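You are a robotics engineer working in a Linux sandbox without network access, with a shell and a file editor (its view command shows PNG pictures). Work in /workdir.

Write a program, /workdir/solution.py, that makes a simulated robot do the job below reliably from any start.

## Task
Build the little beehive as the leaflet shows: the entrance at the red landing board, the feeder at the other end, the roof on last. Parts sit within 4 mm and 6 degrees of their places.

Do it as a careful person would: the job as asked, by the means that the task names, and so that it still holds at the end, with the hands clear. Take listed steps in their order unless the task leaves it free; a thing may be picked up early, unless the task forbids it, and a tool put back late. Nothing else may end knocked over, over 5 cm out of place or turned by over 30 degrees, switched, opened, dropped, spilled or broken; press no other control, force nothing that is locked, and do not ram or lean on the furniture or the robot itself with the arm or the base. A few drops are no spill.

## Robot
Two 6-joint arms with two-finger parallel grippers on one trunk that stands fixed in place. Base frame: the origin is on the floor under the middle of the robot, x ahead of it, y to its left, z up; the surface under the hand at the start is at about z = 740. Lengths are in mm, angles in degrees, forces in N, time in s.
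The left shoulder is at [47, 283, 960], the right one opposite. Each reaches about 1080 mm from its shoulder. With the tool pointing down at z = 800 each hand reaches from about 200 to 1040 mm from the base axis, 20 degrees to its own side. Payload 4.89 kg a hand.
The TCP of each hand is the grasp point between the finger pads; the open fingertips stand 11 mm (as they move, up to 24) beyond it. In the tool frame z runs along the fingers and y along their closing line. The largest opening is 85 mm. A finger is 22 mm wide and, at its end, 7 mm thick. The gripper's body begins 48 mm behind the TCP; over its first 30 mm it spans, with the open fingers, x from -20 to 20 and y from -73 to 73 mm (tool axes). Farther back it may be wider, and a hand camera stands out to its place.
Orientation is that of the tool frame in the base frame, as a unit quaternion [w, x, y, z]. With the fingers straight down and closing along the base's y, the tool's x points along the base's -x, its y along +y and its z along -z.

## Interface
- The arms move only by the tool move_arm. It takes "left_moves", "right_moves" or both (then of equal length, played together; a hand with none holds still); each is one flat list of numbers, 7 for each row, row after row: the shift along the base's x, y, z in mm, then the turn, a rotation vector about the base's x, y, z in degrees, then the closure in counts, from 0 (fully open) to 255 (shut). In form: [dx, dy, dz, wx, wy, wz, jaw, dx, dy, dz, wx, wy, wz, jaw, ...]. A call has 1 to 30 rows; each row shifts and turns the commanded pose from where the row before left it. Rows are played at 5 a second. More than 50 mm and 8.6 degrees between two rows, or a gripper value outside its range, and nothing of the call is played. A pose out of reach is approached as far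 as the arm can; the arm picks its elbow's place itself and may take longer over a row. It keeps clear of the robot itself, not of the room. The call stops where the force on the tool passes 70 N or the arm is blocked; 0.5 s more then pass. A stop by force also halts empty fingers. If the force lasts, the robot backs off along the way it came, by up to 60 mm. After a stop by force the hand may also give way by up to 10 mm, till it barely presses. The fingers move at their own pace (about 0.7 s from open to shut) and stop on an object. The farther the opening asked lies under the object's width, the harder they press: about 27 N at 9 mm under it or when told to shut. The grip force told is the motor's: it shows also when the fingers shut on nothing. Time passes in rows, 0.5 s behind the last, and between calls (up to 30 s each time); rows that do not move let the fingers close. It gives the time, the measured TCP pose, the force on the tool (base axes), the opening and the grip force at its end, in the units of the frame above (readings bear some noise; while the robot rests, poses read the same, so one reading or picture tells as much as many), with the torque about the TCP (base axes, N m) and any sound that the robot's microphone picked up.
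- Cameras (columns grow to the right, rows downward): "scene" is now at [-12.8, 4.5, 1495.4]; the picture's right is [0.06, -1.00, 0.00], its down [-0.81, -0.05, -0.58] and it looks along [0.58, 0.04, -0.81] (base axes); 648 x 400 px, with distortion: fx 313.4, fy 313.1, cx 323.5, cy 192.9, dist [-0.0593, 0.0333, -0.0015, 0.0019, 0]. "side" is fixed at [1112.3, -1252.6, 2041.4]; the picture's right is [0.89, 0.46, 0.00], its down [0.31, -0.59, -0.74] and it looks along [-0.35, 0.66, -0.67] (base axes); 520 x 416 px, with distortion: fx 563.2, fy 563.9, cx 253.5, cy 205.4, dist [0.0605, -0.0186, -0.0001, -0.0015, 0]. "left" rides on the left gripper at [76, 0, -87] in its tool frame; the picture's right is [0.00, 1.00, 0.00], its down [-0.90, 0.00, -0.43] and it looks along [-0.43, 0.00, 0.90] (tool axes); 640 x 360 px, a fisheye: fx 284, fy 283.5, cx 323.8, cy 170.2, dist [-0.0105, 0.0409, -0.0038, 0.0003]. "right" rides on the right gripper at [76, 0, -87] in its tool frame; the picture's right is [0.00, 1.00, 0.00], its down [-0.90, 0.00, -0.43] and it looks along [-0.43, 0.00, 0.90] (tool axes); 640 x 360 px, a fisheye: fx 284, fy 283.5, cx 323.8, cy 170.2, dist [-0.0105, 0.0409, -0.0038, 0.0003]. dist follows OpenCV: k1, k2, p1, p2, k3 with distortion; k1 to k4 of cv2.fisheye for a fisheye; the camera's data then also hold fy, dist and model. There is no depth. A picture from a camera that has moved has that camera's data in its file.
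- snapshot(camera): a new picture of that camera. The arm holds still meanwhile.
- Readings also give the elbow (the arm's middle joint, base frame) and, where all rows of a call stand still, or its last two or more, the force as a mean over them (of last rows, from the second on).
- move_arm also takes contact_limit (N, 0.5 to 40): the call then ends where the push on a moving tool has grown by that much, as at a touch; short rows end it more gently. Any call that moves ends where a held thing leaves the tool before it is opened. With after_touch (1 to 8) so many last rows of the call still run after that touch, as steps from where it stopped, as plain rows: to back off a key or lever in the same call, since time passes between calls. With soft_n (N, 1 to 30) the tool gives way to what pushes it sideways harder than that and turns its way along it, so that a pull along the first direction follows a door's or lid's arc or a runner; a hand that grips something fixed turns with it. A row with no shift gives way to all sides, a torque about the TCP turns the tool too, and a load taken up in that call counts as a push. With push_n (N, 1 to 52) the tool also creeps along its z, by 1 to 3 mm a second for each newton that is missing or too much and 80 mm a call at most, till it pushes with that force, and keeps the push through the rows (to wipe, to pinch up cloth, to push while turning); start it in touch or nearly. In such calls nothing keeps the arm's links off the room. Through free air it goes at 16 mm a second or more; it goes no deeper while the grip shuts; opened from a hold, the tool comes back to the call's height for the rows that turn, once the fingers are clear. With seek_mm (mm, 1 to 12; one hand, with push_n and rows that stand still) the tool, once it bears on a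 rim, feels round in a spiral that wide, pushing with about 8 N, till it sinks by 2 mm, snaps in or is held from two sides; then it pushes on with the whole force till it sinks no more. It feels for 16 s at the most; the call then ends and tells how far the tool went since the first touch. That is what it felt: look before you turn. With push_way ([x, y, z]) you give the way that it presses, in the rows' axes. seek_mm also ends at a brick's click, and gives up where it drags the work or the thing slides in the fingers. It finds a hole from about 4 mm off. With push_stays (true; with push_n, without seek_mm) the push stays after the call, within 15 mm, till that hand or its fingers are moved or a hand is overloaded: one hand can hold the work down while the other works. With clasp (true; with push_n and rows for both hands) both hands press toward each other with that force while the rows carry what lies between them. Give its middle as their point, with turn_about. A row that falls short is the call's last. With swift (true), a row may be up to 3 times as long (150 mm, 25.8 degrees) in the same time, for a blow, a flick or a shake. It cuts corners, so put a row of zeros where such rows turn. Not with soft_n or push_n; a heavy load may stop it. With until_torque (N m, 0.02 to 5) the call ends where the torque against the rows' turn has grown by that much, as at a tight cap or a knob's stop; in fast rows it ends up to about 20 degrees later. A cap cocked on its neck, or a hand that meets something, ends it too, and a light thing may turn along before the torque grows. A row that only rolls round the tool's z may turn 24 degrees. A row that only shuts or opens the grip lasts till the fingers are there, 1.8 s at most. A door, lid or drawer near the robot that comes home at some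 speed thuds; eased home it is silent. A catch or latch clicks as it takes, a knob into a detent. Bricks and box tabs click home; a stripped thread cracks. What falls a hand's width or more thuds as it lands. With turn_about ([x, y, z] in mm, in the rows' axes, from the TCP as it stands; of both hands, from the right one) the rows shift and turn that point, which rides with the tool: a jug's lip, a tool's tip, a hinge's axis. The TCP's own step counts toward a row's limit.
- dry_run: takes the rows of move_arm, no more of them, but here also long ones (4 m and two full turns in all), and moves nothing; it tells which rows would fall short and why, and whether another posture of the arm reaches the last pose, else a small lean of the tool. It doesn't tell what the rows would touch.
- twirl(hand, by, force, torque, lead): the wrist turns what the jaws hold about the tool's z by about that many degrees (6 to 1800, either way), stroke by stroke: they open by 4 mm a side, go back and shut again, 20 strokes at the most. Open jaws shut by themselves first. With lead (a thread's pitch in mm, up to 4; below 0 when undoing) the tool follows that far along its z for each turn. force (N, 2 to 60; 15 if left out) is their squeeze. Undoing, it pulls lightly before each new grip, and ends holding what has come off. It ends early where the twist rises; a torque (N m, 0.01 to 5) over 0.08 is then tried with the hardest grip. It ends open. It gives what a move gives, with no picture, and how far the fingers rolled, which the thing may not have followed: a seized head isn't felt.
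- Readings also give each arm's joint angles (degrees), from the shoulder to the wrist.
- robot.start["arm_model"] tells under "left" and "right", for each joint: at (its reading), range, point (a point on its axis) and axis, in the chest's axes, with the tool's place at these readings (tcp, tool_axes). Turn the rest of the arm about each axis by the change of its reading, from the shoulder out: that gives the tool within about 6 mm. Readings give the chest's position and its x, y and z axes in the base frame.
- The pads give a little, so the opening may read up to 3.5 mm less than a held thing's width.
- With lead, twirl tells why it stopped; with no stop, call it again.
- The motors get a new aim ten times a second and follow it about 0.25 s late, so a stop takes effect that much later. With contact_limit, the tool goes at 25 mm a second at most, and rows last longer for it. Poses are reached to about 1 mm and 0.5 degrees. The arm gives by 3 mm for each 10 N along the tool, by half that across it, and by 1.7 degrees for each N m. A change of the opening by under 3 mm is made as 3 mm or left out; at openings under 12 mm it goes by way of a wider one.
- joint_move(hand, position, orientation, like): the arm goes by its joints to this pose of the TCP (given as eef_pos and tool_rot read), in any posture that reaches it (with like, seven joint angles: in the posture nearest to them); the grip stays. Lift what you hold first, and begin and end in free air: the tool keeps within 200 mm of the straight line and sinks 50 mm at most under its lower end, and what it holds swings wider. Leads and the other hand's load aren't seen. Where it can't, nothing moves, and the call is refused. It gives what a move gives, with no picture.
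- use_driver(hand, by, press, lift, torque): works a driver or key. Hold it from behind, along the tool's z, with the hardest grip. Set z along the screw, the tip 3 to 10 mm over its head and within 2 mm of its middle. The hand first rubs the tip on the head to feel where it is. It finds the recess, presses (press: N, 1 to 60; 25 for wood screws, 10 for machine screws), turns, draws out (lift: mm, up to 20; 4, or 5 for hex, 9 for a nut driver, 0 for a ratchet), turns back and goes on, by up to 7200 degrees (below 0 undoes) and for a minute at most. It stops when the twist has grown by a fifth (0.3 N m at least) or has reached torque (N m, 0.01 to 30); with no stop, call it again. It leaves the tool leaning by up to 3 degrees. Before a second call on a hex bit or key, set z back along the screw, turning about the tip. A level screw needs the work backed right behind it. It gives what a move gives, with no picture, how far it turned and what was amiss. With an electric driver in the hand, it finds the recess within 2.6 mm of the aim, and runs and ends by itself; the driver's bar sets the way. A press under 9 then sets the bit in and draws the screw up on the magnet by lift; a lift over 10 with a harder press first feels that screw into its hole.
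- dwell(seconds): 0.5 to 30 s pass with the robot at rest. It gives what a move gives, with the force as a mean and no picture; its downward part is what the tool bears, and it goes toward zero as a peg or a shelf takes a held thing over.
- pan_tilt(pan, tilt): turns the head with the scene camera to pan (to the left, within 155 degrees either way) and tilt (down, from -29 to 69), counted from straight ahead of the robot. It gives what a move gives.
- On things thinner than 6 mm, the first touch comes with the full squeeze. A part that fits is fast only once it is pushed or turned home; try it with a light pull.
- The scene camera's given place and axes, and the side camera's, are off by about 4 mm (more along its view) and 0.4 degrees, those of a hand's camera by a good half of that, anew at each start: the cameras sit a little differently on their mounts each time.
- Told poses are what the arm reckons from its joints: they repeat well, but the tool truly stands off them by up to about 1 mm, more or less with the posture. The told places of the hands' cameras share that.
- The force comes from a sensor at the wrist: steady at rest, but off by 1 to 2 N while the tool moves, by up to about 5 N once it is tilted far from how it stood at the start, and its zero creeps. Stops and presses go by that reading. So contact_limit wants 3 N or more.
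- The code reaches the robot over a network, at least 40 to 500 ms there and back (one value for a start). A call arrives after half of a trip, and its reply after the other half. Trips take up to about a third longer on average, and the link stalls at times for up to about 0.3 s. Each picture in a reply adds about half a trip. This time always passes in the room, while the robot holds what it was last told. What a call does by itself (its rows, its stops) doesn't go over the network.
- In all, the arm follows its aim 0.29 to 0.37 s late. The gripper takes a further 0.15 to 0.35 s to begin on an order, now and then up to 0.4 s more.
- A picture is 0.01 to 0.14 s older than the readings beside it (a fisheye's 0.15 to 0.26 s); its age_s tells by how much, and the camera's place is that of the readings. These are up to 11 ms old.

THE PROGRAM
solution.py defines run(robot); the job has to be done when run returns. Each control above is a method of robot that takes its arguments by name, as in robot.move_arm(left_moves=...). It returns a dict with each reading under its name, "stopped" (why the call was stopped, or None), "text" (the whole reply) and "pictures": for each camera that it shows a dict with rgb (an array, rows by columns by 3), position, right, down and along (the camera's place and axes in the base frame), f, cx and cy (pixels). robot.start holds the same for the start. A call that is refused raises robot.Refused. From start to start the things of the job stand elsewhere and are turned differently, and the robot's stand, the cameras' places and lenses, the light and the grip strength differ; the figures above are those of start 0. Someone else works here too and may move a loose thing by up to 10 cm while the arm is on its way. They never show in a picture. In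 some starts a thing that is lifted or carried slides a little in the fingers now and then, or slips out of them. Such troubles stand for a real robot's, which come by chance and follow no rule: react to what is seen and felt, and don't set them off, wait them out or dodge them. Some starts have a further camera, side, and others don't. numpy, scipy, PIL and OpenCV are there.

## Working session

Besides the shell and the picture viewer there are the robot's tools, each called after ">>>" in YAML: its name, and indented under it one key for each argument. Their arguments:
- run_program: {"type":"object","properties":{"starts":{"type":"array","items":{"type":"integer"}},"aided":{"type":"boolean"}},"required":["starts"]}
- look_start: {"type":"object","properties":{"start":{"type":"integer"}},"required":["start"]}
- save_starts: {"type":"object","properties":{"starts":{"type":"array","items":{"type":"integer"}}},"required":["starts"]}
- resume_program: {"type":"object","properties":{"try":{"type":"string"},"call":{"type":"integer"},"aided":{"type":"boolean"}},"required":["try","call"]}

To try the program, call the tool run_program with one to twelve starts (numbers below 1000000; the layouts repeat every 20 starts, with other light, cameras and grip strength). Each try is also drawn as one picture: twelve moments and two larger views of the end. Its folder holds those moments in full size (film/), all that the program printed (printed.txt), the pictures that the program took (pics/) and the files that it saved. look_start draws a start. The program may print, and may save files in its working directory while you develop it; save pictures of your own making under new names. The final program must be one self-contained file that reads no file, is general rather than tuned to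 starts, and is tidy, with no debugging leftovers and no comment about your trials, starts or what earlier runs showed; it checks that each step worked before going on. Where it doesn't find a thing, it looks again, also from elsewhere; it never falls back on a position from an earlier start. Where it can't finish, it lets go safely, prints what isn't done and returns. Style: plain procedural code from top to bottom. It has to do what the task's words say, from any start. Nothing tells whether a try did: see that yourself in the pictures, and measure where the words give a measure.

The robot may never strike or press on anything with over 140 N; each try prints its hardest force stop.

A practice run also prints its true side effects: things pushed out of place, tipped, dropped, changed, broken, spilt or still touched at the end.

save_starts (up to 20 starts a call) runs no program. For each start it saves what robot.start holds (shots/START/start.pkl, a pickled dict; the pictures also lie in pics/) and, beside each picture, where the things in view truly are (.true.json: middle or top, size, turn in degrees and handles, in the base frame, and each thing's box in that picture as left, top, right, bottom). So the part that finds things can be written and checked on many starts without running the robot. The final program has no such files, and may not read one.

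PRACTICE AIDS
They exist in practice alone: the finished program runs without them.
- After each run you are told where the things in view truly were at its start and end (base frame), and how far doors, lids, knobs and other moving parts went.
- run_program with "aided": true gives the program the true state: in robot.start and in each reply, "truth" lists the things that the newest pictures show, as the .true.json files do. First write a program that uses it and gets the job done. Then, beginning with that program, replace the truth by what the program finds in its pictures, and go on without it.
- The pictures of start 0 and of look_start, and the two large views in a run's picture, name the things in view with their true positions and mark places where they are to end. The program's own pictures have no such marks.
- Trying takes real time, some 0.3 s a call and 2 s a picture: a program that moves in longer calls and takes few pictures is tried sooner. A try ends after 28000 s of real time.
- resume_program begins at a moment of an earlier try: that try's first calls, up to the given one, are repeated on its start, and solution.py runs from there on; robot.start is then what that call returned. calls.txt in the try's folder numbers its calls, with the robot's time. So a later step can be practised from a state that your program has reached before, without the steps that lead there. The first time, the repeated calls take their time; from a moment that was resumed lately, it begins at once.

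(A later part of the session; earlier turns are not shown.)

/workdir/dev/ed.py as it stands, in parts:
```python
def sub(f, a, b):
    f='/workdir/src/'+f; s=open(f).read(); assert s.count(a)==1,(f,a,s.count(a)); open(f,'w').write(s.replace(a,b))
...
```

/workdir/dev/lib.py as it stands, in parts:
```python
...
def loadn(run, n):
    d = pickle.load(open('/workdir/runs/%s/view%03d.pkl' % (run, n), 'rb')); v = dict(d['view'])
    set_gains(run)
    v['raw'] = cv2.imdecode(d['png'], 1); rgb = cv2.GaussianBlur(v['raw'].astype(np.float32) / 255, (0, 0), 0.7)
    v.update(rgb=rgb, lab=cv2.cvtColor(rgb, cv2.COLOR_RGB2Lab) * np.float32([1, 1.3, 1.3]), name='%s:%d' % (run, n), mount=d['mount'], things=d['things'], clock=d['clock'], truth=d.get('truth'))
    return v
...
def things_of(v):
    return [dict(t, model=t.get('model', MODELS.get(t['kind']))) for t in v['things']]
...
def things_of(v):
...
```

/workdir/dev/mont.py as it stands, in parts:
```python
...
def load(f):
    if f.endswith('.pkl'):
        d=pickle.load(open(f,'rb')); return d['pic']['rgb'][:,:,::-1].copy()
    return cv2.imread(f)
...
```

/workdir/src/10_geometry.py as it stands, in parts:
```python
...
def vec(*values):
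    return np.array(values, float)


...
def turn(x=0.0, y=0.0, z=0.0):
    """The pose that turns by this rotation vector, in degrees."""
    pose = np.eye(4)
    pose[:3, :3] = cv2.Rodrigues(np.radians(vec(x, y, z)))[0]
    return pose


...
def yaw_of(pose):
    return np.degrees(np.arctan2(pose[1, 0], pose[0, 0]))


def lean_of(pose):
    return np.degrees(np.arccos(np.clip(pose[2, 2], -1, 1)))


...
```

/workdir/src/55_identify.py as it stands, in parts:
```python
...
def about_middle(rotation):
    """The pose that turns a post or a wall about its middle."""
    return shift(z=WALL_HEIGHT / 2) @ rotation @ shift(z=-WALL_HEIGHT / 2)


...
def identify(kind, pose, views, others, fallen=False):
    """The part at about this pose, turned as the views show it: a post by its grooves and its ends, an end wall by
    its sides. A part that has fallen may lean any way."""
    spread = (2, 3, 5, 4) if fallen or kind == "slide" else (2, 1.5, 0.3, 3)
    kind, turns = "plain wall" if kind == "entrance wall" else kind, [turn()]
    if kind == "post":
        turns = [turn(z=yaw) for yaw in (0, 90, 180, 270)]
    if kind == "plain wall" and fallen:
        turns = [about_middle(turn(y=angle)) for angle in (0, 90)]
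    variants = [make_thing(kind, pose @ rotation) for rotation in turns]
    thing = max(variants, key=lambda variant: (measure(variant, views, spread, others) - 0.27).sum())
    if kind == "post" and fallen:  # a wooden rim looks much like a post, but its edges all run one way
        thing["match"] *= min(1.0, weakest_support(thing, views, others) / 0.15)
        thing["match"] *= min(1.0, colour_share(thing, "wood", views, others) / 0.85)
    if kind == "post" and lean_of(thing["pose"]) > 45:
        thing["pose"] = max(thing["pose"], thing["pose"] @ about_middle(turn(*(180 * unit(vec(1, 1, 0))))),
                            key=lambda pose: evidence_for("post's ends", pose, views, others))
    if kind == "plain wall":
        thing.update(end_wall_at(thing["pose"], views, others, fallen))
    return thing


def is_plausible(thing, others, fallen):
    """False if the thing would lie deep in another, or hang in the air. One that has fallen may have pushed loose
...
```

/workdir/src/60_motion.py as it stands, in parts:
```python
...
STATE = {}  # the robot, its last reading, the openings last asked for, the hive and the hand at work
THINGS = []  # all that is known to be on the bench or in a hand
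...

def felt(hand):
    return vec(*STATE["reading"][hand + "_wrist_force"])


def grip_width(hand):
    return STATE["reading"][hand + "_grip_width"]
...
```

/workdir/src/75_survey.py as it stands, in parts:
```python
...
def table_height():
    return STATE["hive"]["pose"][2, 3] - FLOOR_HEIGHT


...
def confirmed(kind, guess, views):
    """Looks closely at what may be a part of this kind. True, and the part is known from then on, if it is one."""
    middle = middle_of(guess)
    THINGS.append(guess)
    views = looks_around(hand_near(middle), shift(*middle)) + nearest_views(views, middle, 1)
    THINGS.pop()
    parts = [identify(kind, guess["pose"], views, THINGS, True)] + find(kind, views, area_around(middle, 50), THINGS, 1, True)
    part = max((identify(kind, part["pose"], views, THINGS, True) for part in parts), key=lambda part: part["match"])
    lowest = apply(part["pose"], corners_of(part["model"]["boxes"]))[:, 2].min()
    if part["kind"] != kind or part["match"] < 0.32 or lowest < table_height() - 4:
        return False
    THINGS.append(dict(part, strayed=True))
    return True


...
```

```bash
cd /workdir && cat dev/tr.py; python dev/tr.py 028_start120 600 1000 | cut -c1-230 | head -150
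```

```text
import sys,re
# tr.py run t0 t1 [level]: the main lines of a log between two times
run=sys.argv[1]; t0,t1=float(sys.argv[2]),float(sys.argv[3]); lvl=int(sys.argv[4]) if len(sys.argv)>4 else 0
for l in open('/workdir/runs/%s/log.txt'%run):
    try: t=float(l[:6])
    except ValueError: print(l.rstrip()); continue
    s=l[7:].strip()
    if not t0<=t<=t1: continue
    if lvl==0 and not (re.match(r'(< (choose|take|confirmed|sits|lower|search_for|find )|> (fit_part|put_back|set_anew)|DROP|height|DRY)',s) or 'TRUE' in s or ('STOP' in s and ' cl' not in s[:20])): continue
    if lvl==1 and re.match(r'(fit (rails|notch|post\'s)|best rack|[<>] sight|> (find|choose|lower|deliver|sits|confirmed|lose|take)|< (lose|let_go))',s): continue
    print(l[:6],re.sub(r'\.\d(?=[,\]])','',s).replace(', ',',')[:190])
 602.5 LOOK 57 left TRUE notched side wall off [0,0,1] yaw 179.8 tilt 0
 605.8 LOOK 58 left TRUE notched side wall off [-0,-0,1] yaw -179.7 tilt 0
 612.0 LOOK 59 left TRUE notched side wall off [-0,0,1] yaw -179.7 tilt 0
 612.0 height 99.79 lean 0.3
 619.9 height -1.21 lean 0.0
 619.9 < lower True
 626.6 < sits True side wall[467,10,763,-0,0,89]m0.60
 626.6 > fit_part (side wall,[0,67,0,0,0,0])
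 626.6 < choose (left,side wall[610,318,746,-0,-0,90]m0.44,grip[-0,0,110,180,0,180],[0,67,0,0,0,180])
 648.6 < take True side wall[0,0,110,180,0,180]m0.63
 648.6 DROP side wall 14 18
 656.3 LOOK 62 left TRUE notched side wall off [0,0,-148] yaw 179.9 tilt 0
 656.3 < lower False
 667.4 < find (side wall[601,10,874,-179,-0,90]m0.53,side wall[491,45,931,-175,1,90]m0.27)
 720.5 < find ()
 720.5 < confirmed True side wall[602,10,873,180,0,90]m0.40
 720.5 < search_for True
 720.5 < choose None
 720.5 < choose (left,side wall[602,10,873,180,0,90]m0.40,grip[0,0,7,0,0,0],[0,0,0,0,0,0])
 791.7 < take True side wall[-0,0,-6,0,0,0]m0.72
 855.9 LOOK 76 right TRUE notched side wall off [-0,0,0] yaw 179.8 tilt 180
 859.4 LOOK 77 right TRUE notched side wall off [0,0,0] yaw -180.0 tilt 180
 865.7 LOOK 78 right TRUE notched side wall off [-0,-0,0] yaw -179.8 tilt 175
 865.7 height 102.52 lean 1.0
 873.0 height 46.81 lean 0.6
 877.3 LOOK 79 right TRUE notched side wall off [-0,-6,4] yaw 179.7 tilt 148
 877.3 < lower False
 877.3 > put_back (side wall[52,0,70,179,-38,-179]m0.48)
 899.4 < choose (right,side wall[601,11,773,-0,0,0]m0.48,grip[-0,0,92,180,0,180],[0,67,0,0,0,180])
 931.5 < take True side wall[-0,0,91,180,0,180]m0.34
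 936.7 LOOK 83 right TRUE notched side wall off [-0,29,-9] yaw -180.0 tilt 167
 941.1 LOOK 84 right TRUE notched side wall off [0,32,-4] yaw -179.7 tilt 176
 948.3 LOOK 85 right TRUE notched side wall off [0,35,1] yaw -179.9 tilt 175
 948.3 height 95.84 lean 0.6
 955.3 height 24.74 lean 0.3
 960.1 LOOK 86 right TRUE notched side wall off [-0,36,26] yaw -180.0 tilt 147
 960.1 < lower False
 960.1 > put_back (side wall[-35,-0,86,179,24,-179]m0.34)
 981.6 < choose (right,side wall[602,11,771,0,0,0]m0.34,grip[-0,0,92,180,0,180],[0,67,0,0,0,0])
```

```bash
cd /workdir && python dev/tr.py 028_start120 645 880 1 | cut -c1-200 | grep -v "fit \|best" | head -90; ls runs/028_start120/view0[6-7]*.pkl | tr '\n' ' '
```

```text
 646.8 . 225 l 4  [609,318,856] err [0,-0,0] [0,0,0] F [-0,1,0] [-0.14,-0.02,-0.02] w 10.1 40.0
 646.8 < grasp True side wall[0,0,110,180,0,180]m0.63
 648.6 . 226 l 6  [609,318,881] err [0,0,0] [0,0,0] F [0,1,-2] [-0.12,0.06,-0.03] w 10.1 41.0
 648.6 < take True side wall[0,0,110,180,0,180]m0.63
 648.6 DROP side wall 14 18
 652.8 . 227 l 17  [601,9,1022] err [-1,-0,-0] [0,-0,0] F [0,1,-0] [-0.14,0.06,-0.02] w 12.2 0.0
 654.4 . 228 l 4  [601,9,1022] err [0,0,0] [-0,-0,0] F [0,1,-0] [-0.12,0.08,-0.02] w 12.2 0.0
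 656.3 . 229 l 4  [601,9,1022] err [0,0,0] [-0,-0,-0] F [0,1,-0] [-0.17,0.08,-0.01] w 0.0 30.0
 656.3 LOOK 62 left TRUE notched side wall off [0,0,-148] yaw 179.9 tilt 0
 656.3 < lower False
 656.3 > search_for (side wall,[601,9,912,-0,-0,90])
 659.2 . 231 l 9  [601,10,1060] err [0,0,0] [0,0,0] F [0,1,-0] [-0.14,0.04,-0.02] w 85.0 0.0
 659.2 LOOK 63 left
 663.3 . 233 l 16  [601,9,1059] err [0,0,-0] [0,-0,-0] F [-0,0,-0] [-0.08,0.03,-0.02] w 85.0 0.0
 663.3 LOOK 64 left
 667.4 . 235 l 16  [601,9,1060] err [0,0,0] [0,0,0] F [0,0,0] [-0.08,0.09,-0.03] w 85.0 0.0
 667.4 LOOK 65 left
 667.4 < find (side wall[601,10,874,-179,-0,90]m0.53,side wall[491,45,931,-175,1,90]m0.27)
 704.1 . 237 l 30  [636,-24,1059] err [0,-0,-0] [-0,-0,-0] F [0,0,-0] [0.01,0.16,0.04] w 85.0 0.0
 706.4 . 238 l 8  [635,-24,952] err [0,-0,0] [-0,0,0] F [0,0,-0] [-0.01,0.06,0.03] w 85.0 0.0
 706.4 LOOK 66 left
 711.1 . 240 l 19  [567,-24,951] err [-0,-0,-0] [-0,0,0] F [-0,1,-0] [-0.13,-0.01,-0.06] w 85.0 0.0
 711.1 LOOK 67 left
 715.8 . 242 l 19  [567,44,950] err [-0,0,-0] [-0,-0,-0] F [-0,1,-0] [-0.16,-0.13,-0.05] w 85.0 0.0
 715.8 LOOK 68 left
 720.5 . 244 l 19  [635,44,951] err [-0,0,-0] [0,-0,0] F [0,0,-0] [-0.04,0.07,0.03] w 85.0 0.0
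 720.5 LOOK 69 left
 720.5 < find ()
 720.5 < confirmed True side wall[602,10,873,180,0,90]m0.40
 720.5 < search_for True
 720.5 < deliver False
 720.5 < choose None
 720.5 < choose (left,side wall[602,10,873,180,0,90]m0.40,grip[0,0,7,0,0,0],[0,0,0,0,0,0])
 720.5 > measure_hive (right)
 720.5 > park (left)
 756.8 . 247 l 26  [430,599,1080] err [0,-0,0] [-0,-0,-0] F [0,1,0] [-0.15,0.03,0] w 85.0 0.0
 756.8 < park True
 762.3 . 248 r 24  [533,9,973] err [-0,-0,0] [0,0,-0] F [-0,-0,0] [-0.03,-0.07,-0.01] w 85.0 0.0
 762.3 LOOK 70 right
 769.2 . 250 r 30  [533,9,973] err [-0,-0,0] [0,0,0] F [0,0,-0] [-0.01,0,-0.01] w 85.0 0.0
 769.2 LOOK 71 right
 769.2 < measure_hive None
 769.2 > park (right)
 774.9 . 252 r 21  [429,-599,1079] err [-1,0,-0] [0,-0,-0] F [-0,-0,0] [0,-0.07,-0.02] w 85.0 0.0
 774.9 < park True
 780.7 . 253 l 25  [601,10,915] err [-0,0,-0] [0,0,0] F [-0,1,-0] [-0.15,0.01,-0.01] w 85.0 0.0
 780.7 > grasp (left,side wall[602,10,873,180,0,90]m0.40,grip[0,0,7,0,0,0])
 780.7 LOOK 72 left
 783.2 . 255 l 4  [601,10,915] err [0,0,0] [-0,-0,-0] F [0,1,-0] [-0.12,0.03,0] w 19.9 0.0
 784.7 . 256 l 4  [602,12,901] err [0,0,-0] [-0,-0,-0] F [0,1,-0] [-0.15,0.14,-0.01] w 19.9 0.0
 787.9 . 257 l 13 cl6 [602,11,867] err [0,0,0] [-0,-0,-0] F [0,1,-0] [-0.22,0.04,-0.01] w 19.9 0.0
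 789.8 . 258 l 4  [602,11,866] err [0,0,-0] [0,0,-0] F [-0,1,-0] [-0.23,0.02,-0.02] w 10.1 40.0
 789.8 < grasp True side wall[-0,0,-6,0,0,0]m0.72
 791.7 . 259 l 6  [602,11,891] err [0,0,-0] [0,-0,-0] F [-0,0,-1] [-0.09,0,-0.03] w 10.1 41.0
 791.7 < take True side wall[-0,0,-6,0,0,0]m0.72
 791.7 > hand_over (side wall[-0,0,-6,0,0,0]m0.72,([0,67,0,0,0,0],[0,67,0,0,0,180]))
 791.7 > meeting_pose (side wall[-0,0,-6,0,0,0]m0.72,([0,67,0,0,0,0],[0,67,0,0,0,180]))
 791.7 < meeting_pose [542,39,1103,70,0,-30]
 798.8 . 260 l 30  [561,29,1103] err [-0,-0,0] [0,0,0] F [3,-0,-2] [0.08,0.13,-0.18] w 10.1 41.0
 802.5 . 261 l 15  [542,39,1102] err [-0,0,-0] [-0,-0,0] F [3,-0,-2] [-0.05,-0.06,-0.25] w 10.1 41.0
 802.5 > accept (right,side wall[545,45,1100,70,-0,-29]m0.72,([0,67,0,0,0,0],[0,67,0,0,0,180]))
 805.6 . 262 r 24  [415,-409,1151] err [18,-264,0] [-38,30,-25] F [-2,0,0] [-0.12,-0.25,-0.15] w 85.0 0.0 SHORT out of reach,approached as far as the arm can: row 12 (row 12: the arm would meet the
 811.0 . 263 r 23  [408,-124,1213] err [0,0,-0] [0,0,0] F [-2,-1,0] [-0.06,-0.13,-0.18] w 85.0 0.0
 811.0 LOOK 73 right
 815.6 . 265 r 19  [467,-159,1215] err [-0,-0,0] [-0,0,0] F [-1,-0,0] [-0.03,-0.07,-0.19] w 85.0 0.0
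 815.6 LOOK 74 right
 825.9 . 267 r 28  [476,-77,1150] err [-0,0,-0] [0,0,0] F [-2,-0,1] [-0.18,-0.01,-0] w 85.0 0.0
 825.9 > grasp (right,side wall[545,47,1098,69,0,-28]m0.72,grip[-0,0,92,180,0,180])
 825.9 LOOK 75 right
 828.2 . 269 r 4  [476,-77,1150] err [0,0,0] [0,-0,0] F [-2,-0,1] [-0.24,0.02,-0.31] w 22.0 0.0
 829.7 . 270 r 4  [482,-67,1147] err [0,-0,0] [0,0,-0] F [-2,-1,1] [-0.19,0.01,-0.26] w 22.0 0.0
 833.5 . 271 r 16 cl6 [502,-29,1131] err [-0,0,0] [0,-0,0] F [-1,-1,1] [-0.16,0.01,-0.23] w 22.0 0.0
 835.4 . 272 r 4  [502,-29,1131] err [0,0,-0] [-0,0,-0] F [-1,-1,1] [-0.16,0.02,-0.19] w 10.1 41.0
 835.4 < grasp True side wall[-0,0,92,180,0,180]m0.48
 835.4 < accept [0,67,0,0,0,180]
 837.3 . 273 l 4  [542,39,1102] err [0,0,0] [-0,0,-0] F [3,0,-1] [-0.06,-0.04,-0.24] w 19.9 0.0
 839.8 . 274 l 9  [584,112,1072] err [-0,0,0] [-0,0,-0] F [2,-0,-2] [-0.16,0.04,-0.19] w 19.9 0.0
 839.8 > park (left)
 846.5 . 275 l 30  [447,548,1079] err [0,0,-0] [-0,-0,0] F [0,0,-0] [-0.04,0.09,0] w 19.9 0.0
 848.0 . 276 l 4  [430,600,1079] err [0,0,-0] [0,0,0] F [0,1,-0] [-0.15,0.08,-0.01] w 19.9 0.0
 848.0 < park True
 848.0 < hand_over [0,67,0,0,0,180]
 854.8 . 277 r 30  [601,10,1005] err [0,1,0] [0,-0,-0] F [-0,0,0] [-0.05,-0.09,0] w 10.1 40.0
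 855.9 . 278 r 2  [601,9,1004] err [0,-0,0] [0,-0,0] F [-0,0,0] [-0.05,-0.05,-0.02] w 10.1 41.0
 855.9 LOOK 76 right TRUE notched side wall off [-0,0,0] yaw 179.8 tilt 180
 859.4 . 280 r 8 cl8 [601,9,977] err [-0,-0,-0] [0,0,0] F [0,-0,0] [0.05,0.07,-0.01] w 10.1 41.0
 859.4 LOOK 77 right TRUE notched side wall off [0,0,0] yaw -180.0 tilt 180
 862.2 . 282 r 6 cl8 [601,9,970] err [-0,-0,0] [0,-0,-0] F [0,-0,0] [0.02,-0.02,-0.02] w 10.1 41.0
 865.7 . 283 r 14 cl8 [601,9,958] err [-0,0,2] [-0,-0,-0] F [-1,0,3] [-0.37,-0.02,-0] w 10.1 41.0
 865.7 LOOK 78 right TRUE notched side wall off [-0,-0,0] yaw -179.8 tilt 175
runs/028_start120/view060.pkl runs/028_start120/view061.pkl runs/028_start120/view062.pkl runs/028_start120/view063.pkl runs/028_start120/view064.pkl runs/028_start120/view065.pkl runs/028_start120/view066.pkl runs/028_start120/view067.pkl runs/028_start120/view068.pkl runs/028_start120/view069.pkl runs/028_start120/view070.pkl runs/028_start120/view071.pkl runs/028_start120/view072.pkl runs/028_start120/view073.pkl runs/028_start120/view074.pkl runs/028_start120/view075.pkl runs/028_start120/view076.pkl runs/028_start120/view077.pkl runs/028_start120/view078.pkl runs/028_start120/view079.pkl 
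```

```bash
cd /workdir && python dev/tr.py 028_start123 0 5000 | cut -c1-200 | grep -A25 "DROP plain"| head -50; echo; python dev/tr.py 028_start131 0 5000 | cut -c1-200 | grep -A25 "DROP plain"| head -50; cat dev/dv.py
```

```text
 747.5 DROP plain wall 12 23
 754.6 LOOK 77 left TRUE entrance wall off [21,30,-164] yaw 120.9 tilt 5
 754.6 < lower False
 768.7 < find (plain wall[475,249,746,0,-1,90]m0.81,plain wall[446,218,781,91,-0,-92]m0.79,plain wall[340,223,787,71,-0,87]m0.42)
 822.0 < find (plain wall[480,247,747,-1,0,89]m0.38)
 822.0 < confirmed True plain wall[467,247,748,5,0,89]m0.58
 822.0 < search_for True
 822.0 < choose None
 822.0 < choose None
 822.0 < choose None
 822.0 < choose None
 869.3 < find (plain wall[477,247,747,-0,-0,89]m0.80,entrance wall[446,218,781,91,-0,-92]m0.78,plain wall[341,222,789,75,3,88]m0.42)
 922.4 < find (plain wall[475,241,747,-0,-0,-90]m0.32)
 922.4 < confirmed True plain wall[466,247,748,-5,-0,-90]m0.60
 922.4 < search_for True
 922.4 < choose None
 922.4 < choose None
 922.4 < choose None
 922.4 < choose None
 969.8 < find (plain wall[476,247,747,0,-0,90]m0.81,plain wall[447,218,782,91,-0,-92]m0.78,entrance wall[458,220,809,83,-4,-91]m0.40)
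1023.0 < find ()
1023.0 < confirmed True plain wall[466,247,748,5,0,89]m0.60
1023.0 < search_for True
1023.0 < choose None
1023.0 < choose None
1023.0 < choose None

 973.1 DROP plain wall 12 24
 981.6 LOOK 78 left TRUE entrance wall off [19,18,-164] yaw 124.9 tilt 5
 981.6 < lower False
 998.7 < find (plain wall[477,350,745,0,-1,90]m0.64,plain wall[270,335,781,99,-1,18]m0.58,plain wall[347,301,801,96,6,-70]m0.37)
1056.5 < find ()
1056.5 < confirmed True plain wall[467,348,747,5,0,90]m0.47
1056.5 < search_for True
1056.5 < choose (left,plain wall[467,348,747,5,0,90]m0.47,grip[40,-0,102,180,0,-0],[-118,0,0,0,0,-90])
1151.4 < find (plain wall[476,347,746,-0,-1,-90]m0.63,plain wall[269,335,780,99,-1,18]m0.55,plain wall[345,300,781,88,7,-70]m0.41)
1209.3 < find ()
1209.3 < confirmed True plain wall[467,348,747,-5,-0,-89]m0.45
1209.3 < search_for True
1209.3 < take False plain wall[466,349,747,5,-0,89]m0.52
1209.3 < choose None
1209.3 < choose None
1209.3 < choose None
1209.3 < choose None
1260.2 < find (plain wall[476,346,746,-0,-1,-90]m0.64,plain wall[269,335,780,99,-1,18]m0.54,plain wall[345,300,781,88,9,-71]m0.41)
1318.1 < find ()
1318.1 < confirmed True plain wall[467,348,747,-5,0,-89]m0.44
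1318.1 < search_for True
1318.1 < choose (left,plain wall[467,348,747,-5,0,-89]m0.44,grip[-40,0,102,180,0,180],[-118,0,0,0,0,90])
1412.8 < find (plain wall[479,350,746,1,1,-89]m0.64,plain wall[269,334,780,99,-1,18]m0.56,plain wall[345,300,780,88,8,-70]m0.42)
1470.6 < find ()
1470.6 < confirmed True plain wall[466,348,747,-5,-0,-89]m0.47
1470.6 < search_for True
import sys
exec(open('/workdir/dev/lib.py').read())
# dv.py run scale n... : each view with the things as the program knew them just after it
run=sys.argv[1]; sc=float(sys.argv[2]); ims=[]
for n in sys.argv[3:]:
    v=loadn(run,int(n)); MOUNT.update(v['mount']); th=things_of(v)
    ims.append(draw(v,[t for t in th if t['kind'] not in('table','rack') and t['hand'] in (None,v['camera'])],th,sc=sc,crop=False))
cv2.imwrite('/workdir/v/a.png',pack(ims,1930))
```

```bash
cd /workdir && python dev/dv.py 028_start123 1.5 78 79 80 82; python - <<'E'
exec(open('/workdir/dev/lib.py').read())
v=loadn('028_start123',78)
for t in v['truth']: 
    if 'wall' in t['name']: print(t['name'],np.round(t['centre']),t['yaw'],t['tilt'])
for t in things_of(v):
    if 'wall' in t['kind']: print(t['kind'],np.round(t['pose'][:3,3]),round(yaw_of(t['pose'])),round(lean_of(t['pose'])))
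E
```

```text
notched side wall [369.  11. 819.] -90.0 0
notched side wall [503.  11. 819.] 90.0 0
plain end wall [392. 220. 782.] -92.0 90
entrance wall [467. 248. 803.] -90.0 5
entrance wall [468. 248. 748.] -90 0
```

View /workdir/v/a.png

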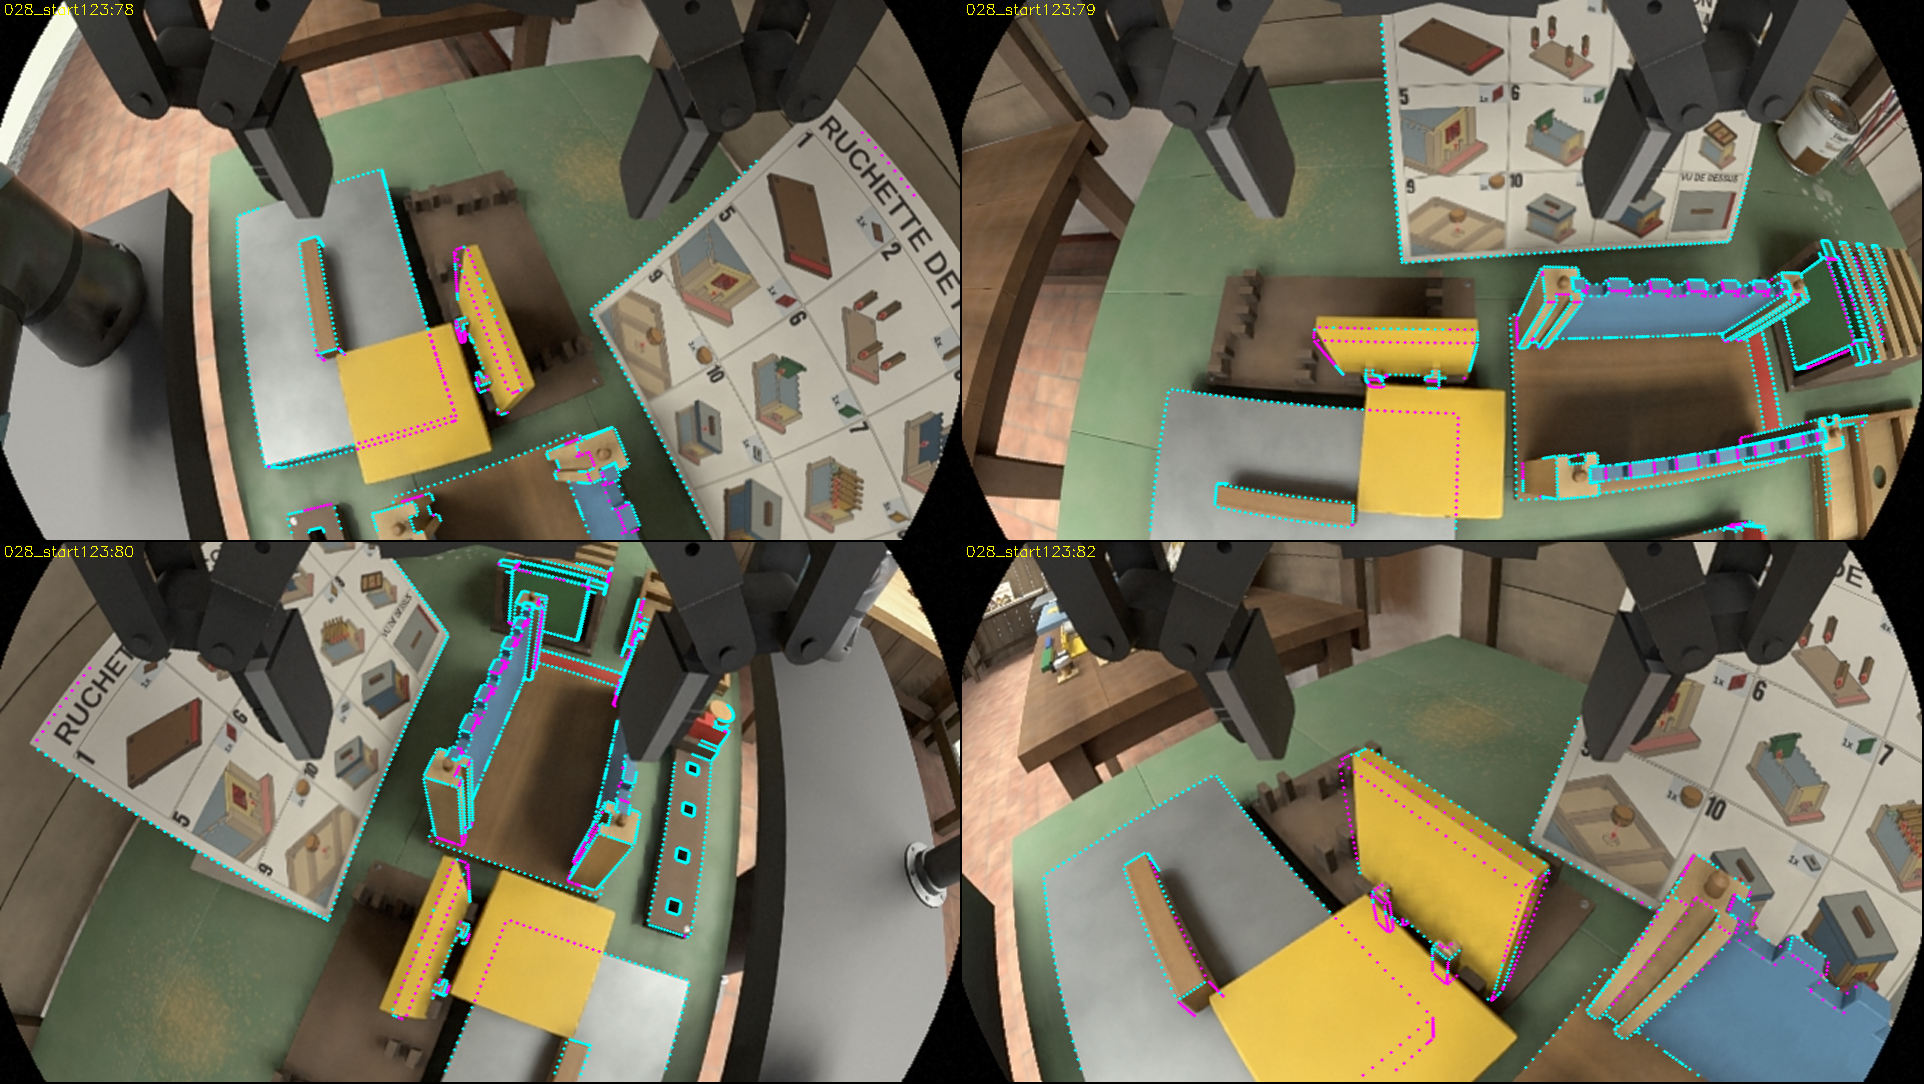

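```bash
cd /workdir && cat dev/ed.py && python - <<'E'
exec(open('/workdir/dev/ed.py').read())
sub('55_identify.py','''    if kind == "plain wall" and fallen:
        turns = [about_middle(turn(y=angle)) for angle in (0, 90)]
''','''    if "wall" in kind and fallen:
        turns = [turn(), about_middle(turn(y=90 if kind == "plain wall" else 180))]
''')
sub('55_identify.py','''a post by its grooves and its ends, an end wall by
    its sides. A part''','''a post by its grooves and its ends, a wall by
    its rims and sides. A part''')
sub('75_survey.py','''    if part["kind"] != kind or part["match"] < 0.32 or lowest < table_height() - 4:
        return False''','''    if part["kind"] != kind or part["match"] < 0.32 or lowest < table_height() - 4 or not is_plausible(part, THINGS, True):
        return False''')
sub('60_motion.py','''def felt(hand):
    return vec(*STATE["reading"][hand + "_wrist_force"])


''','')
E
cat >> dev/tail.py <<'E'
def felt(hand): return vec(*STATE["reading"][hand + "_wrist_force"])
E
cat src/40_fit.py src/50_find.py; python - <<'E'
import pickle,glob
f=sorted(glob.glob('/workdir/shots/*/start.pkl'))[:1]
print(f)
if f:
    d=pickle.load(open(f[0],'rb')); print(list(d.keys())); print(d['chest position'], d['chest axes'])
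E
```

```text
def sub(f, a, b):
    f='/workdir/src/'+f; s=open(f).read(); assert s.count(a)==1,(f,a,s.count(a)); open(f,'w').write(s.replace(a,b))
def func(f, name, new):
    """replace the def (up to the next top-level blank pair)"""
    f='/workdir/src/'+f; s=open(f).read(); i=s.index('def %s('%name); j=s.find('\n\n\n',i); j=len(s) if j<0 else j+3
    open(f,'w').write(s[:i]+(new.strip('\n')+'\n\n\n' if new else '')+s[j:])
# ---------------------------------------------------------------- fitting models to the edges in pictures
# A thing is a dict with its kind, its model and its pose; while "hand" is set, the pose is in that tool's frame.

def model_of(kind, toppled):
    """Some parts show more of their edges once they have toppled."""
    return MODELS.get("lying " + kind, MODELS[kind]) if toppled else MODELS[kind]


def make_thing(kind, pose):
    return {"kind": kind, "model": model_of(kind, lean_of(pose) > 25), "pose": pose, "hand": None}


def pose_in(view, thing):
    return view["tool"] @ thing["pose"] if thing["hand"] else thing["pose"]


def hidden(view, points, things):
    """Which points the things or the hand's own fingers hide in this view."""
    eye = eye_of(view)[:3, 3]
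    solids = [(pose_in(view, t), t["model"]["boxes"]) for t in things if t["hand"] in (None, view["camera"])]
    if view["tool"] is not None:
        fingers = np.array(finger_boxes(view["opening"]) + HAND_BODY[:1] + HAND_BODY[2:5], float)
        solids.append((view["tool"], fingers + vec(-0.7, 0.7)))
    length = np.linalg.norm(points - eye, axis=1)
    rays, covered = (points - eye) / length[:, None], np.zeros(len(points), bool)
    for pose, boxes in solids:
        start, turned = apply(inv(pose), eye), rays @ pose[:3, :3]
        bounds = np.array([[boxes[:, :, 0].min(0), boxes[:, :, 1].max(0)]]).transpose(0, 2, 1)
        near = ~covered & (first_hit(bounds, start, turned) < length)
        covered[near] = first_hit(boxes, start, turned[near]) < length[near]
    return covered


def edge_profiles(view, thing, others, reach):
    """The thing's visible edge samples, with the picture's edge strength across each of them."""
    pose, edges = pose_in(view, thing), thing["model"]["edges"]
    points = apply(pose, edges[:, :3])
    pixels = project(view, points)
    along = project(view, points + edges[:, 3:] @ pose[:3, :3].T) - pixels
    scale = view["focal"][0] / np.linalg.norm(points - eye_of(view)[:3, 3], axis=1)
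    keep = in_picture(view, pixels) & (np.linalg.norm(along, axis=1) > 0.25 * scale)
    keep[keep] = ~hidden(view, points[keep], [thing] + [t for t in others if t is not thing])
    if keep.sum() < 3:
        return None
    pixels, along = pixels[keep], along[keep] / np.linalg.norm(along[keep], axis=1, keepdims=True)
    normal = along[:, ::-1] * vec(-1, 1)
    across = np.arange(-reach - 1, reach + 1.1, 0.5)
    track = pixels[:, None] + across[None, :, None] * normal[:, None]
    colours = sum(sample(view["lab"], track + slip * along[:, None]) for slip in (-1.5, 0, 1.5)) / 3
    strength = np.linalg.norm(colours[:, 2:] - colours[:, :-2], axis=2)
    return {"view": view, "thing": thing, "local": edges[keep, :3], "axis": np.abs(edges[keep, 3:]).argmax(1),
            "pixels": pixels, "normal": normal, "across": across[1:-1], "strength": strength}


def edge_peaks(seen):
    """The sub-pixel places and the weights of the maxima of edge strength."""
    strength = seen["strength"]
    before, middle, after = strength[:, :-2], strength[:, 1:-1], strength[:, 2:]
    is_peak = (middle > before) & (middle >= after)
    bend = np.minimum(before - 2 * middle + after, -1e-6)
    seen["place"] = seen["across"][1:-1] + np.where(is_peak, 0.25 * (before - after) / bend, 0)
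    seen["weight"] = is_peak * middle ** 2 / (middle ** 2 + 2.0 ** 2) * middle / (middle + 4)


def edge_offsets(seen, pose, eye):
    pixels = to_pixels(seen["view"], apply(inv(eye) @ pose, seen["local"]))
    return ((pixels - seen["pixels"]) * seen["normal"]).sum(1)


def offset_slopes(seen, pivot=None):
    """How the edge samples move across their edges for a step of the thing about a pivot, or else of the camera."""
    pose, eye = pose_in(seen["view"], seen["thing"]), eye_of(seen["view"])
    steps = [nudge(0.05 * row) for row in np.eye(6)]
    if pivot is None:
        return np.stack([edge_offsets(seen, pose, eye @ s) for s in steps], 1) / 0.05
    return np.stack([edge_offsets(seen, pose @ pivot @ s @ inv(pivot), eye) for s in steps], 1) / 0.05


def pull(seen, offsets, width):
    """For each sample, the way to its likeliest edge and the trust in it."""
    miss = seen["place"] - offsets[:, None]
    liking = seen["weight"] * np.exp(-0.5 * (miss / width) ** 2)
    best = liking.argmax(1)[:, None]
    return np.take_along_axis(miss, best, 1)[:, 0], np.take_along_axis(liking, best, 1)[:, 0]


def search_step(seens, spread, pivot):
    """The step, within about the spread, that lays the most samples on edges."""
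    rng = np.random.default_rng(1)
    slopes = np.vstack([offset_slopes(s, pivot) for s in seens])
    place, weight = (np.vstack([s[key] for s in seens]) for key in ("place", "weight"))
    chosen = rng.permutation(len(slopes))[:500]
    slopes, place, weight = slopes[chosen], place[chosen], weight[chosen]
    across = seens[0]["across"]
    steps, rows = np.zeros((1, 6)), np.arange(len(slopes))
    for width, size, count in ((2.0, 1.0, 3000), (1.5, 0.3, 1500), (1.0, 0.12, 1000), (0.8, 0.05, 600)):
        table = (weight[:, None] * np.exp(-0.5 * ((place[:, None] - across[None, :, None]) / width) ** 2)).max(2)
        table[:, [0, -1]] = 0
        steps = np.vstack([steps, steps[rng.integers(len(steps), size=count)] + rng.normal(size=(count, 6)) * spread * size])
        cells = np.clip(np.rint((steps @ slopes.T - across[0]) * 2).astype(int), 0, len(across) - 1)
        score = table[rows, cells].mean(1) - 0.004 * ((steps / spread) ** 2).sum(1)
        steps = steps[np.argsort(-score)[:max(1, count // 60)]]
    return steps[0]


def gather(views, thing, others, reach):
    seens = [s for s in (edge_profiles(view, thing, others, reach) for view in views) if s]
    for seen in seens:
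        edge_peaks(seen)
    return seens


def fit(thing, views, spread, others=(), pivot=np.eye(4), search=True):
    """Moves the thing's pose onto the edges in the views. The spread tells how far off it may be, along and
    about the axes of the pivot, a frame on the thing. Gives for each visible sample how well it lies on an edge."""
    spread = np.maximum(vec(*spread), 1e-3)
    first = thing["pose"] @ pivot
    seens = gather(views, thing, others, 4)
    if seens and search:
        slopes = np.vstack([offset_slopes(s, pivot) for s in seens])
        reach = int(np.clip(2.5 * np.percentile(np.linalg.norm(slopes * spread, axis=1), 90), 4, 40))
        thing["pose"] = first @ nudge(search_step(gather(views, thing, others, reach), spread, pivot)) @ inv(pivot)
    for width in (1.5, 1.0, 0.8):
        seens = gather(views, thing, others, 4)
        if not seens:
            return np.zeros(1)
        slopes = [offset_slopes(s, pivot) for s in seens]
        step, so_far = np.zeros(6), step_of(inv(first) @ thing["pose"] @ pivot)
        for _ in range(5):
            lhs, rhs = np.diag(spread ** -2), -(so_far + step) / spread ** 2
            for seen, slope in zip(seens, slopes):
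                miss, trust = pull(seen, slope @ step, width)
                lhs, rhs = lhs + (slope.T * trust) @ slope, rhs + (slope.T * trust) @ miss
            step = step + np.linalg.solve(lhs, rhs)
        thing["pose"] = thing["pose"] @ pivot @ nudge(step) @ inv(pivot)
    return np.concatenate([pull(s, slope @ step, 0.8)[1] for s, slope in zip(seens, slopes)])


def calibrate(views, things, others=()):
    """Fits the things' poses and the hand cameras' mounts together."""
    hands = sorted({view["camera"] for view in views})
    spread = np.r_[np.tile([5, 5, 5, 0.5, 0.5, 0.5], len(hands)), np.tile([10, 10, 10, 0.05, 0.05, 5], len(things)),
                   np.tile([0.3, 0.3, 0.3, 0.02, 0.02, 0.02], len(views))]
    slack = np.zeros((len(views), 6))  # each view's own error
    for width in (3.0, 2.0, 1.5, 1.0, 0.8, 0.8):
        terms = []
        for v, view in enumerate(views):
            for t, thing in enumerate(things):
                for seen in gather([view], thing, list(things) + list(others), 8):
                    slope = np.zeros((len(seen["local"]), len(spread) // 6, 6))
                    slope[:, hands.index(view["camera"])] = slope[:, v - len(views)] = offset_slopes(seen)
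                    slope[:, len(hands) + t] = offset_slopes(seen, np.eye(4))
                    terms.append((seen, slope.reshape(len(slope), -1)))
        so_far = np.r_[np.ravel([step_of(MOUNT[h]) for h in hands]), np.zeros(6 * (len(things) + len(views)))]
        step = np.r_[np.zeros(6 * (len(hands) + len(things))), slack.ravel()]
        for _ in range(5):
            lhs, rhs = np.diag(spread ** -2), -(so_far + step) / spread ** 2
            for seen, slope in terms:
                miss, trust = pull(seen, slope @ step, width)
                lhs, rhs = lhs + (slope.T * trust) @ slope, rhs + (slope.T * trust) @ miss
            step = step + np.linalg.solve(lhs, rhs)
        steps = step.reshape(-1, 6)
        slack = steps[-len(views):]
        for hand, change in zip(hands, steps):
            MOUNT[hand] = MOUNT[hand] @ nudge(change)
        for thing, change in zip(things, steps[len(hands):]):
            thing["pose"] = thing["pose"] @ nudge(change)
    return slack


# ---------------------------------------------------------------- finding things by colour

COLOURS = {  # ranges of hue, saturation and value; further ranges are for glare and for shade
    "red": [((-20, 14), (0.52, 2), (0.12, 2))],
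    "wood": [((21, 42), (0.28, 0.76), (0.3, 2)), ((21, 62), (0.08, 0.5), (0.9, 2)), ((30, 42), (0.45, 0.76), (0.14, 2))],
    "yellow": [((38.5, 62), (0.55, 2), (0.3, 2)), ((44, 64), (0.33, 2), (0.88, 2)), ((37, 62), (0.74, 2), (0.14, 2))],
    "green": [((95, 165), (0.39, 2), (0.08, 2)), ((106, 165), (0.28, 2), (0.08, 2))],
    "blue": [((180, 230), (0.24, 2), (0.12, 2))],
    "grey and blue": [((-90, 400), (-1, 0.3), (0.3, 2)), ((180, 230), (0.24, 2), (0.12, 2))],
    "white": [((-90, 400), (-1, 0.22), (0.3, 2))],
}
FLOOR_COLOUR = vec(0.71, 0.52, 0.32)
CELL = 2.5  # the pitch of the search grid


def colour_mask(view, colour):
    """For each pixel, from 0 to 1, how well it has this colour."""
    if colour not in view:
        hsv = cv2.cvtColor(view["rgb"] * np.float32(GAINS[view["camera"]]), cv2.COLOR_RGB2HSV)
        hsv[..., 0] = (hsv[..., 0] + 60) % 360 - 60
        within = [np.minimum(hsv - r[:, 0], r[:, 1] - hsv) / np.float32([4, 0.08, 0.1]) for r in np.float32(COLOURS[colour])]
        view[colour] = np.clip(0.5 + np.min(within, 3).max(0), 0, 1)
    return view[colour]


def clear_mask(view):
    """1 for the pixels that show the room, 0 for the lens's border and the hand's own fingers."""
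    if "clear" not in view:
        rows, columns = np.indices(view["rgb"].shape[:2])
        view["clear"] = in_picture(view, np.stack([columns, rows], -1), 1).astype(np.float32)
        if view["tool"] is not None:
            for limits in finger_boxes(view["opening"]) + HAND_BODY[:1]:
                pixels = project(view, apply(view["tool"], box_edges(np.array([limits]) + vec(-2, 2))[:, :3]))
                cv2.fillConvexPoly(view["clear"], cv2.convexHull(pixels.astype(np.int32)), 0)
    return view["clear"]


def balance_colours(views, floor):
    """Sets the gains of the views' camera so that the floor board has its own colour and is not darker."""
    points, colours = apply(floor["pose"], outline(160, 80, 0)[:, :3]), []
    for view in views:
        pixels = project(view, points)[None]
        colours.extend(sample(view["rgb"], pixels)[sample(clear_mask(view), pixels) > 0.9])
    if colours:
        gains = FLOOR_COLOUR / np.maximum(np.median(colours, 0), 0.05)
        GAINS[views[0]["camera"]] = gains / min(1, gains.mean())


def level_maps(views, colour, xs, ys, heights):
    """Maps of a level grid at each height, as means over the views: the colour's share, and the edges' doubled
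    direction as a complex number."""
    shares, directions = (np.zeros((len(heights), len(xs), len(ys)), kind) for kind in (np.float32, np.complex64))
    for share, direction, z in zip(shares, directions, heights):
        grid, count = np.stack(np.broadcast_arrays(xs[:, None], ys, z), -1), 0.7
        for view in views:
            pixels = project(view, grid)
            clear = cv2.erode(sample(clear_mask(view), pixels), None)
            lab = sample(view["lab"], pixels)
            dx, dy = (cv2.Sobel(lab, -1, *order, scale=0.25) for order in ((0, 1), (1, 0)))
            xx, yy, xy = (np.einsum("ijk,ijk->ij", a, b) for a, b in ((dx, dx), (dy, dy), (dx, dy)))
            share += clear * sample(colour_mask(view, colour), pixels)
            direction += clear * (yy - xx - 2j * xy) / (xx + yy + 8.0 ** 2)
            count = count + clear
        share /= count
        direction /= count
    return shares, directions


def top_template(model, rest, depth):
    """Points on the upper faces of a model in this resting pose and samples of its upper edges, down to that depth."""
    corners, up, rng = apply(rest, corners_of(model["boxes"])), rest[2, :3], np.random.default_rng(1)
    top = corners[:, 2].max()
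    points = np.c_[rng.uniform(corners.min(0), corners.max(0), (400, 3))[:, :2], np.full(400, top)]
    points[:, 2] -= first_hit(model["boxes"], apply(inv(rest), points), -up)
    edges = model["edges"][np.isinf(first_hit(model["boxes"] + vec(-0.5, 0.5), model["edges"][:, :3] + 2 * up, up))]
    edges = np.c_[apply(rest, edges[:, :3]), edges[:, 3:] @ rest[:3, :3].T]
    edges = edges[(edges[:, 2] > top - depth) & (np.abs(edges[:, 5]) < 0.7)]
    return points[points[:, 2] > top - depth][:40], rng.permutation(edges)[:80]


def best_places(inner, edges, heights, shares, directions, border, count):
    """The scores, cells and yaws at which a template best suits the maps. A few of its points weed out most places."""
    points, (_, length, width) = np.vstack([inner, edges[:, :3]]), shares.shape
    level, flat = np.abs(points[:, 2:] - heights).argmin(1), points[:, 0] + 1j * points[:, 1]
    stride, margin = (1, 7) if np.abs(flat).max() < 100 else (2, 21)
    likely = cv2.dilate((shares[np.unique(level)].max(0) > 0.45).astype(np.uint8), np.ones((margin, margin)))
    i, j = border + stride * np.array(np.nonzero(likely[border:-border:stride, border:-border:stride]))
    places, best, yaws = i * width + j, np.zeros(len(i)), np.zeros(len(i))
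    for yaw in np.arange(0, 360, min(10, 220 / np.abs(flat).max())):
        turned = np.round(flat * np.exp(1j * np.radians(yaw)) / CELL)
        cells = ((level * length + turned.real) * width + turned.imag).astype(int)
        weights = np.exp(-2j * (np.arctan2(edges[:, 4], edges[:, 3]) + np.radians(yaw))).astype(np.complex64)
        kept = np.arange(len(i))
        for every in (8, 3, 1):
            share = shares.take(cells[:len(inner):every, None] + places[kept]).mean(0)
            kept, share = kept[share > 0.3], share[share > 0.3]
            score = share * (weights[::every] @ directions.take(cells[len(inner)::every, None] + places[kept])).real
            order = np.argsort(-score)[:20 + len(kept) // every]
            kept, score = kept[order], score[order] / len(edges)
        yaws[kept[score > best[kept]]] = yaw
        best[kept] = np.maximum(best[kept], score)
    found = []
    while len(found) < count and best.max(initial=0) > 0.04:
        k = best.argmax()
        found.append((best[k], i[k], j[k], yaws[k]))
        local = apply(turn(z=-yaws[k]), np.c_[i - i[k], j - j[k], 0 * i] * CELL)
        best[(np.abs(local[:, :2]) < np.abs(points[:, :2]).max(0) + 12).all(1)] = 0
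    return found


def proposals(views, model, colour, rests, area, count, depth=30):
    """For each resting pose, the poses within the area that best suit the colour and the outline, with their scores."""
    templates = [top_template(model, rest, depth) for rest in rests]
    points = np.vstack([rows[:, :3] for template in templates for rows in template])
    heights, border = 3 * np.unique(np.round(points[:, 2] / 3)), int(np.hypot(*points[:, :2].T).max() / CELL) + 3
    xs, ys = (np.arange(low - border * CELL, high + border * CELL, CELL) for low, high in area[:2])
    maps = level_maps(views, colour, xs, ys, area[2] + heights)
    return [[(score, shift(xs[i], ys[j], area[2]) @ turn(z=yaw) @ rest)
             for score, i, j, yaw in best_places(*template, heights, *maps, border, count)]
            for rest, template in zip(rests, templates)]


['/workdir/shots/0/start.pkl']
['stopped', 'text', 'clock', 'left_eef_pos', 'left_tool_rot', 'left_wrist_force', 'left_ft_torque', 'left_grip_width', 'left_grip_force', 'left_joint angles', 'left_elbow', 'right_eef_pos', 'right_tool_rot', 'right_wrist_force', 'right_ft_torque', 'right_grip_width', 'right_grip_force', 'right_joint angles', 'right_elbow', 'chest position', 'chest axes', 'head pan, tilt', 'pictures', 'arm_model']
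[-0.1, -0.0, 960.1] [[1.0, -0.0002, 0.0], [0.0002, 1.0, 0.0], [0.0, 0.0, 1.0]]
```

```bash
cd /workdir && python - <<'E'
import pickle,glob
print([ (f.split('/')[-2]) for f in sorted(glob.glob('/workdir/shots/*/start.pkl')) if 'chest position' not in pickle.load(open(f,'rb'))], len(glob.glob('/workdir/shots/*/start.pkl')))
E
grep -n "calibrate(" dev/*.py | head; awk 'length>125 {print FILENAME": "FNR": "length}' src/*.py; python -m pyflakes --version; cat dev/x5.py | head -40
```

```text
[] 20
dev/solution_016.py:448:def calibrate(views, things, others=()):
dev/solution_016.py:1086:        calibrate(views + close, [hive])
dev/t1.py:18:        s=calibrate(V,[fl],posts); 
dev/t3.py:5:calibrate(V,[fl],posts);calibrate(V,[fl],posts); print(fmt(fl['pose']),fmt(MOUNT['left']),fmt(MOUNT['right']))
dev/t9.py:15:            sl=calibrate([hv[i] for i in sub],[f2]); 
src/10_geometry.py: 146: 126
src/20_models.py: 35: 126
src/55_identify.py: 141: 128
src/55_identify.py: 163: 126
src/60_motion.py: 135: 129
src/70_plan.py: 9: 127
src/75_survey.py: 69: 131
src/75_survey.py: 117: 126
src/80_job.py: 68: 126
src/80_job.py: 75: 126
src/80_job.py: 171: 140
src/80_job.py: 201: 126
src/80_job.py: 238: 134


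# ---- resume hook: _RESUME = (run, view, first step, last step, working hand)
def build_hive():
    run_, n, first, last, hand = _RESUME
    d = _pk.load(open('/workdir/runs/%s/view%03d.pkl' % (run_, n), 'rb'))
    rb = STATE['robot']
    if 'arm_model' not in rb.start: rb.start['arm_model'] = _pk.load(open('/workdir/shots/%d/start.pkl' % (int(run_.split('start')[1]) % 20), 'rb'))['arm_model']
    MOUNT.update(d['mount']); GAINS.update(d['gains']); _N[0] = 200
    THINGS[:] = [dict(t, model=t.get('model', MODELS.get(t['kind']))) for t in d['things']]
    STATE['hive'] = hive = THINGS[0]; STATE['working'] = hand
    for t in THINGS:
        if t['kind'] == 'rack' and 'holds' not in t:
            w = np.ptp(t['model']['boxes'][0, 0]); y = t['pose'][1, 3] - hive['pose'][1, 3]
            t['holds'] = 'side wall' if w > 200 else 'frame' if w < 100 else 'plain wall' if y > 310 else 'entrance wall'
            t['model'] = shape([], plain=KINDS[t['holds']][3])
    for t in [t for t in THINGS if t['hand']]:
        STATE['opening'][t['hand']] = 0
        if not is_holding(t['hand'], t['grip']): lose(t)
    done = first
    while done < last and fit_part(*STEPS[done]): done += 1
    park(STATE['working'])
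    return STEPS[done:]
python3.13: No module named pyflakes
```

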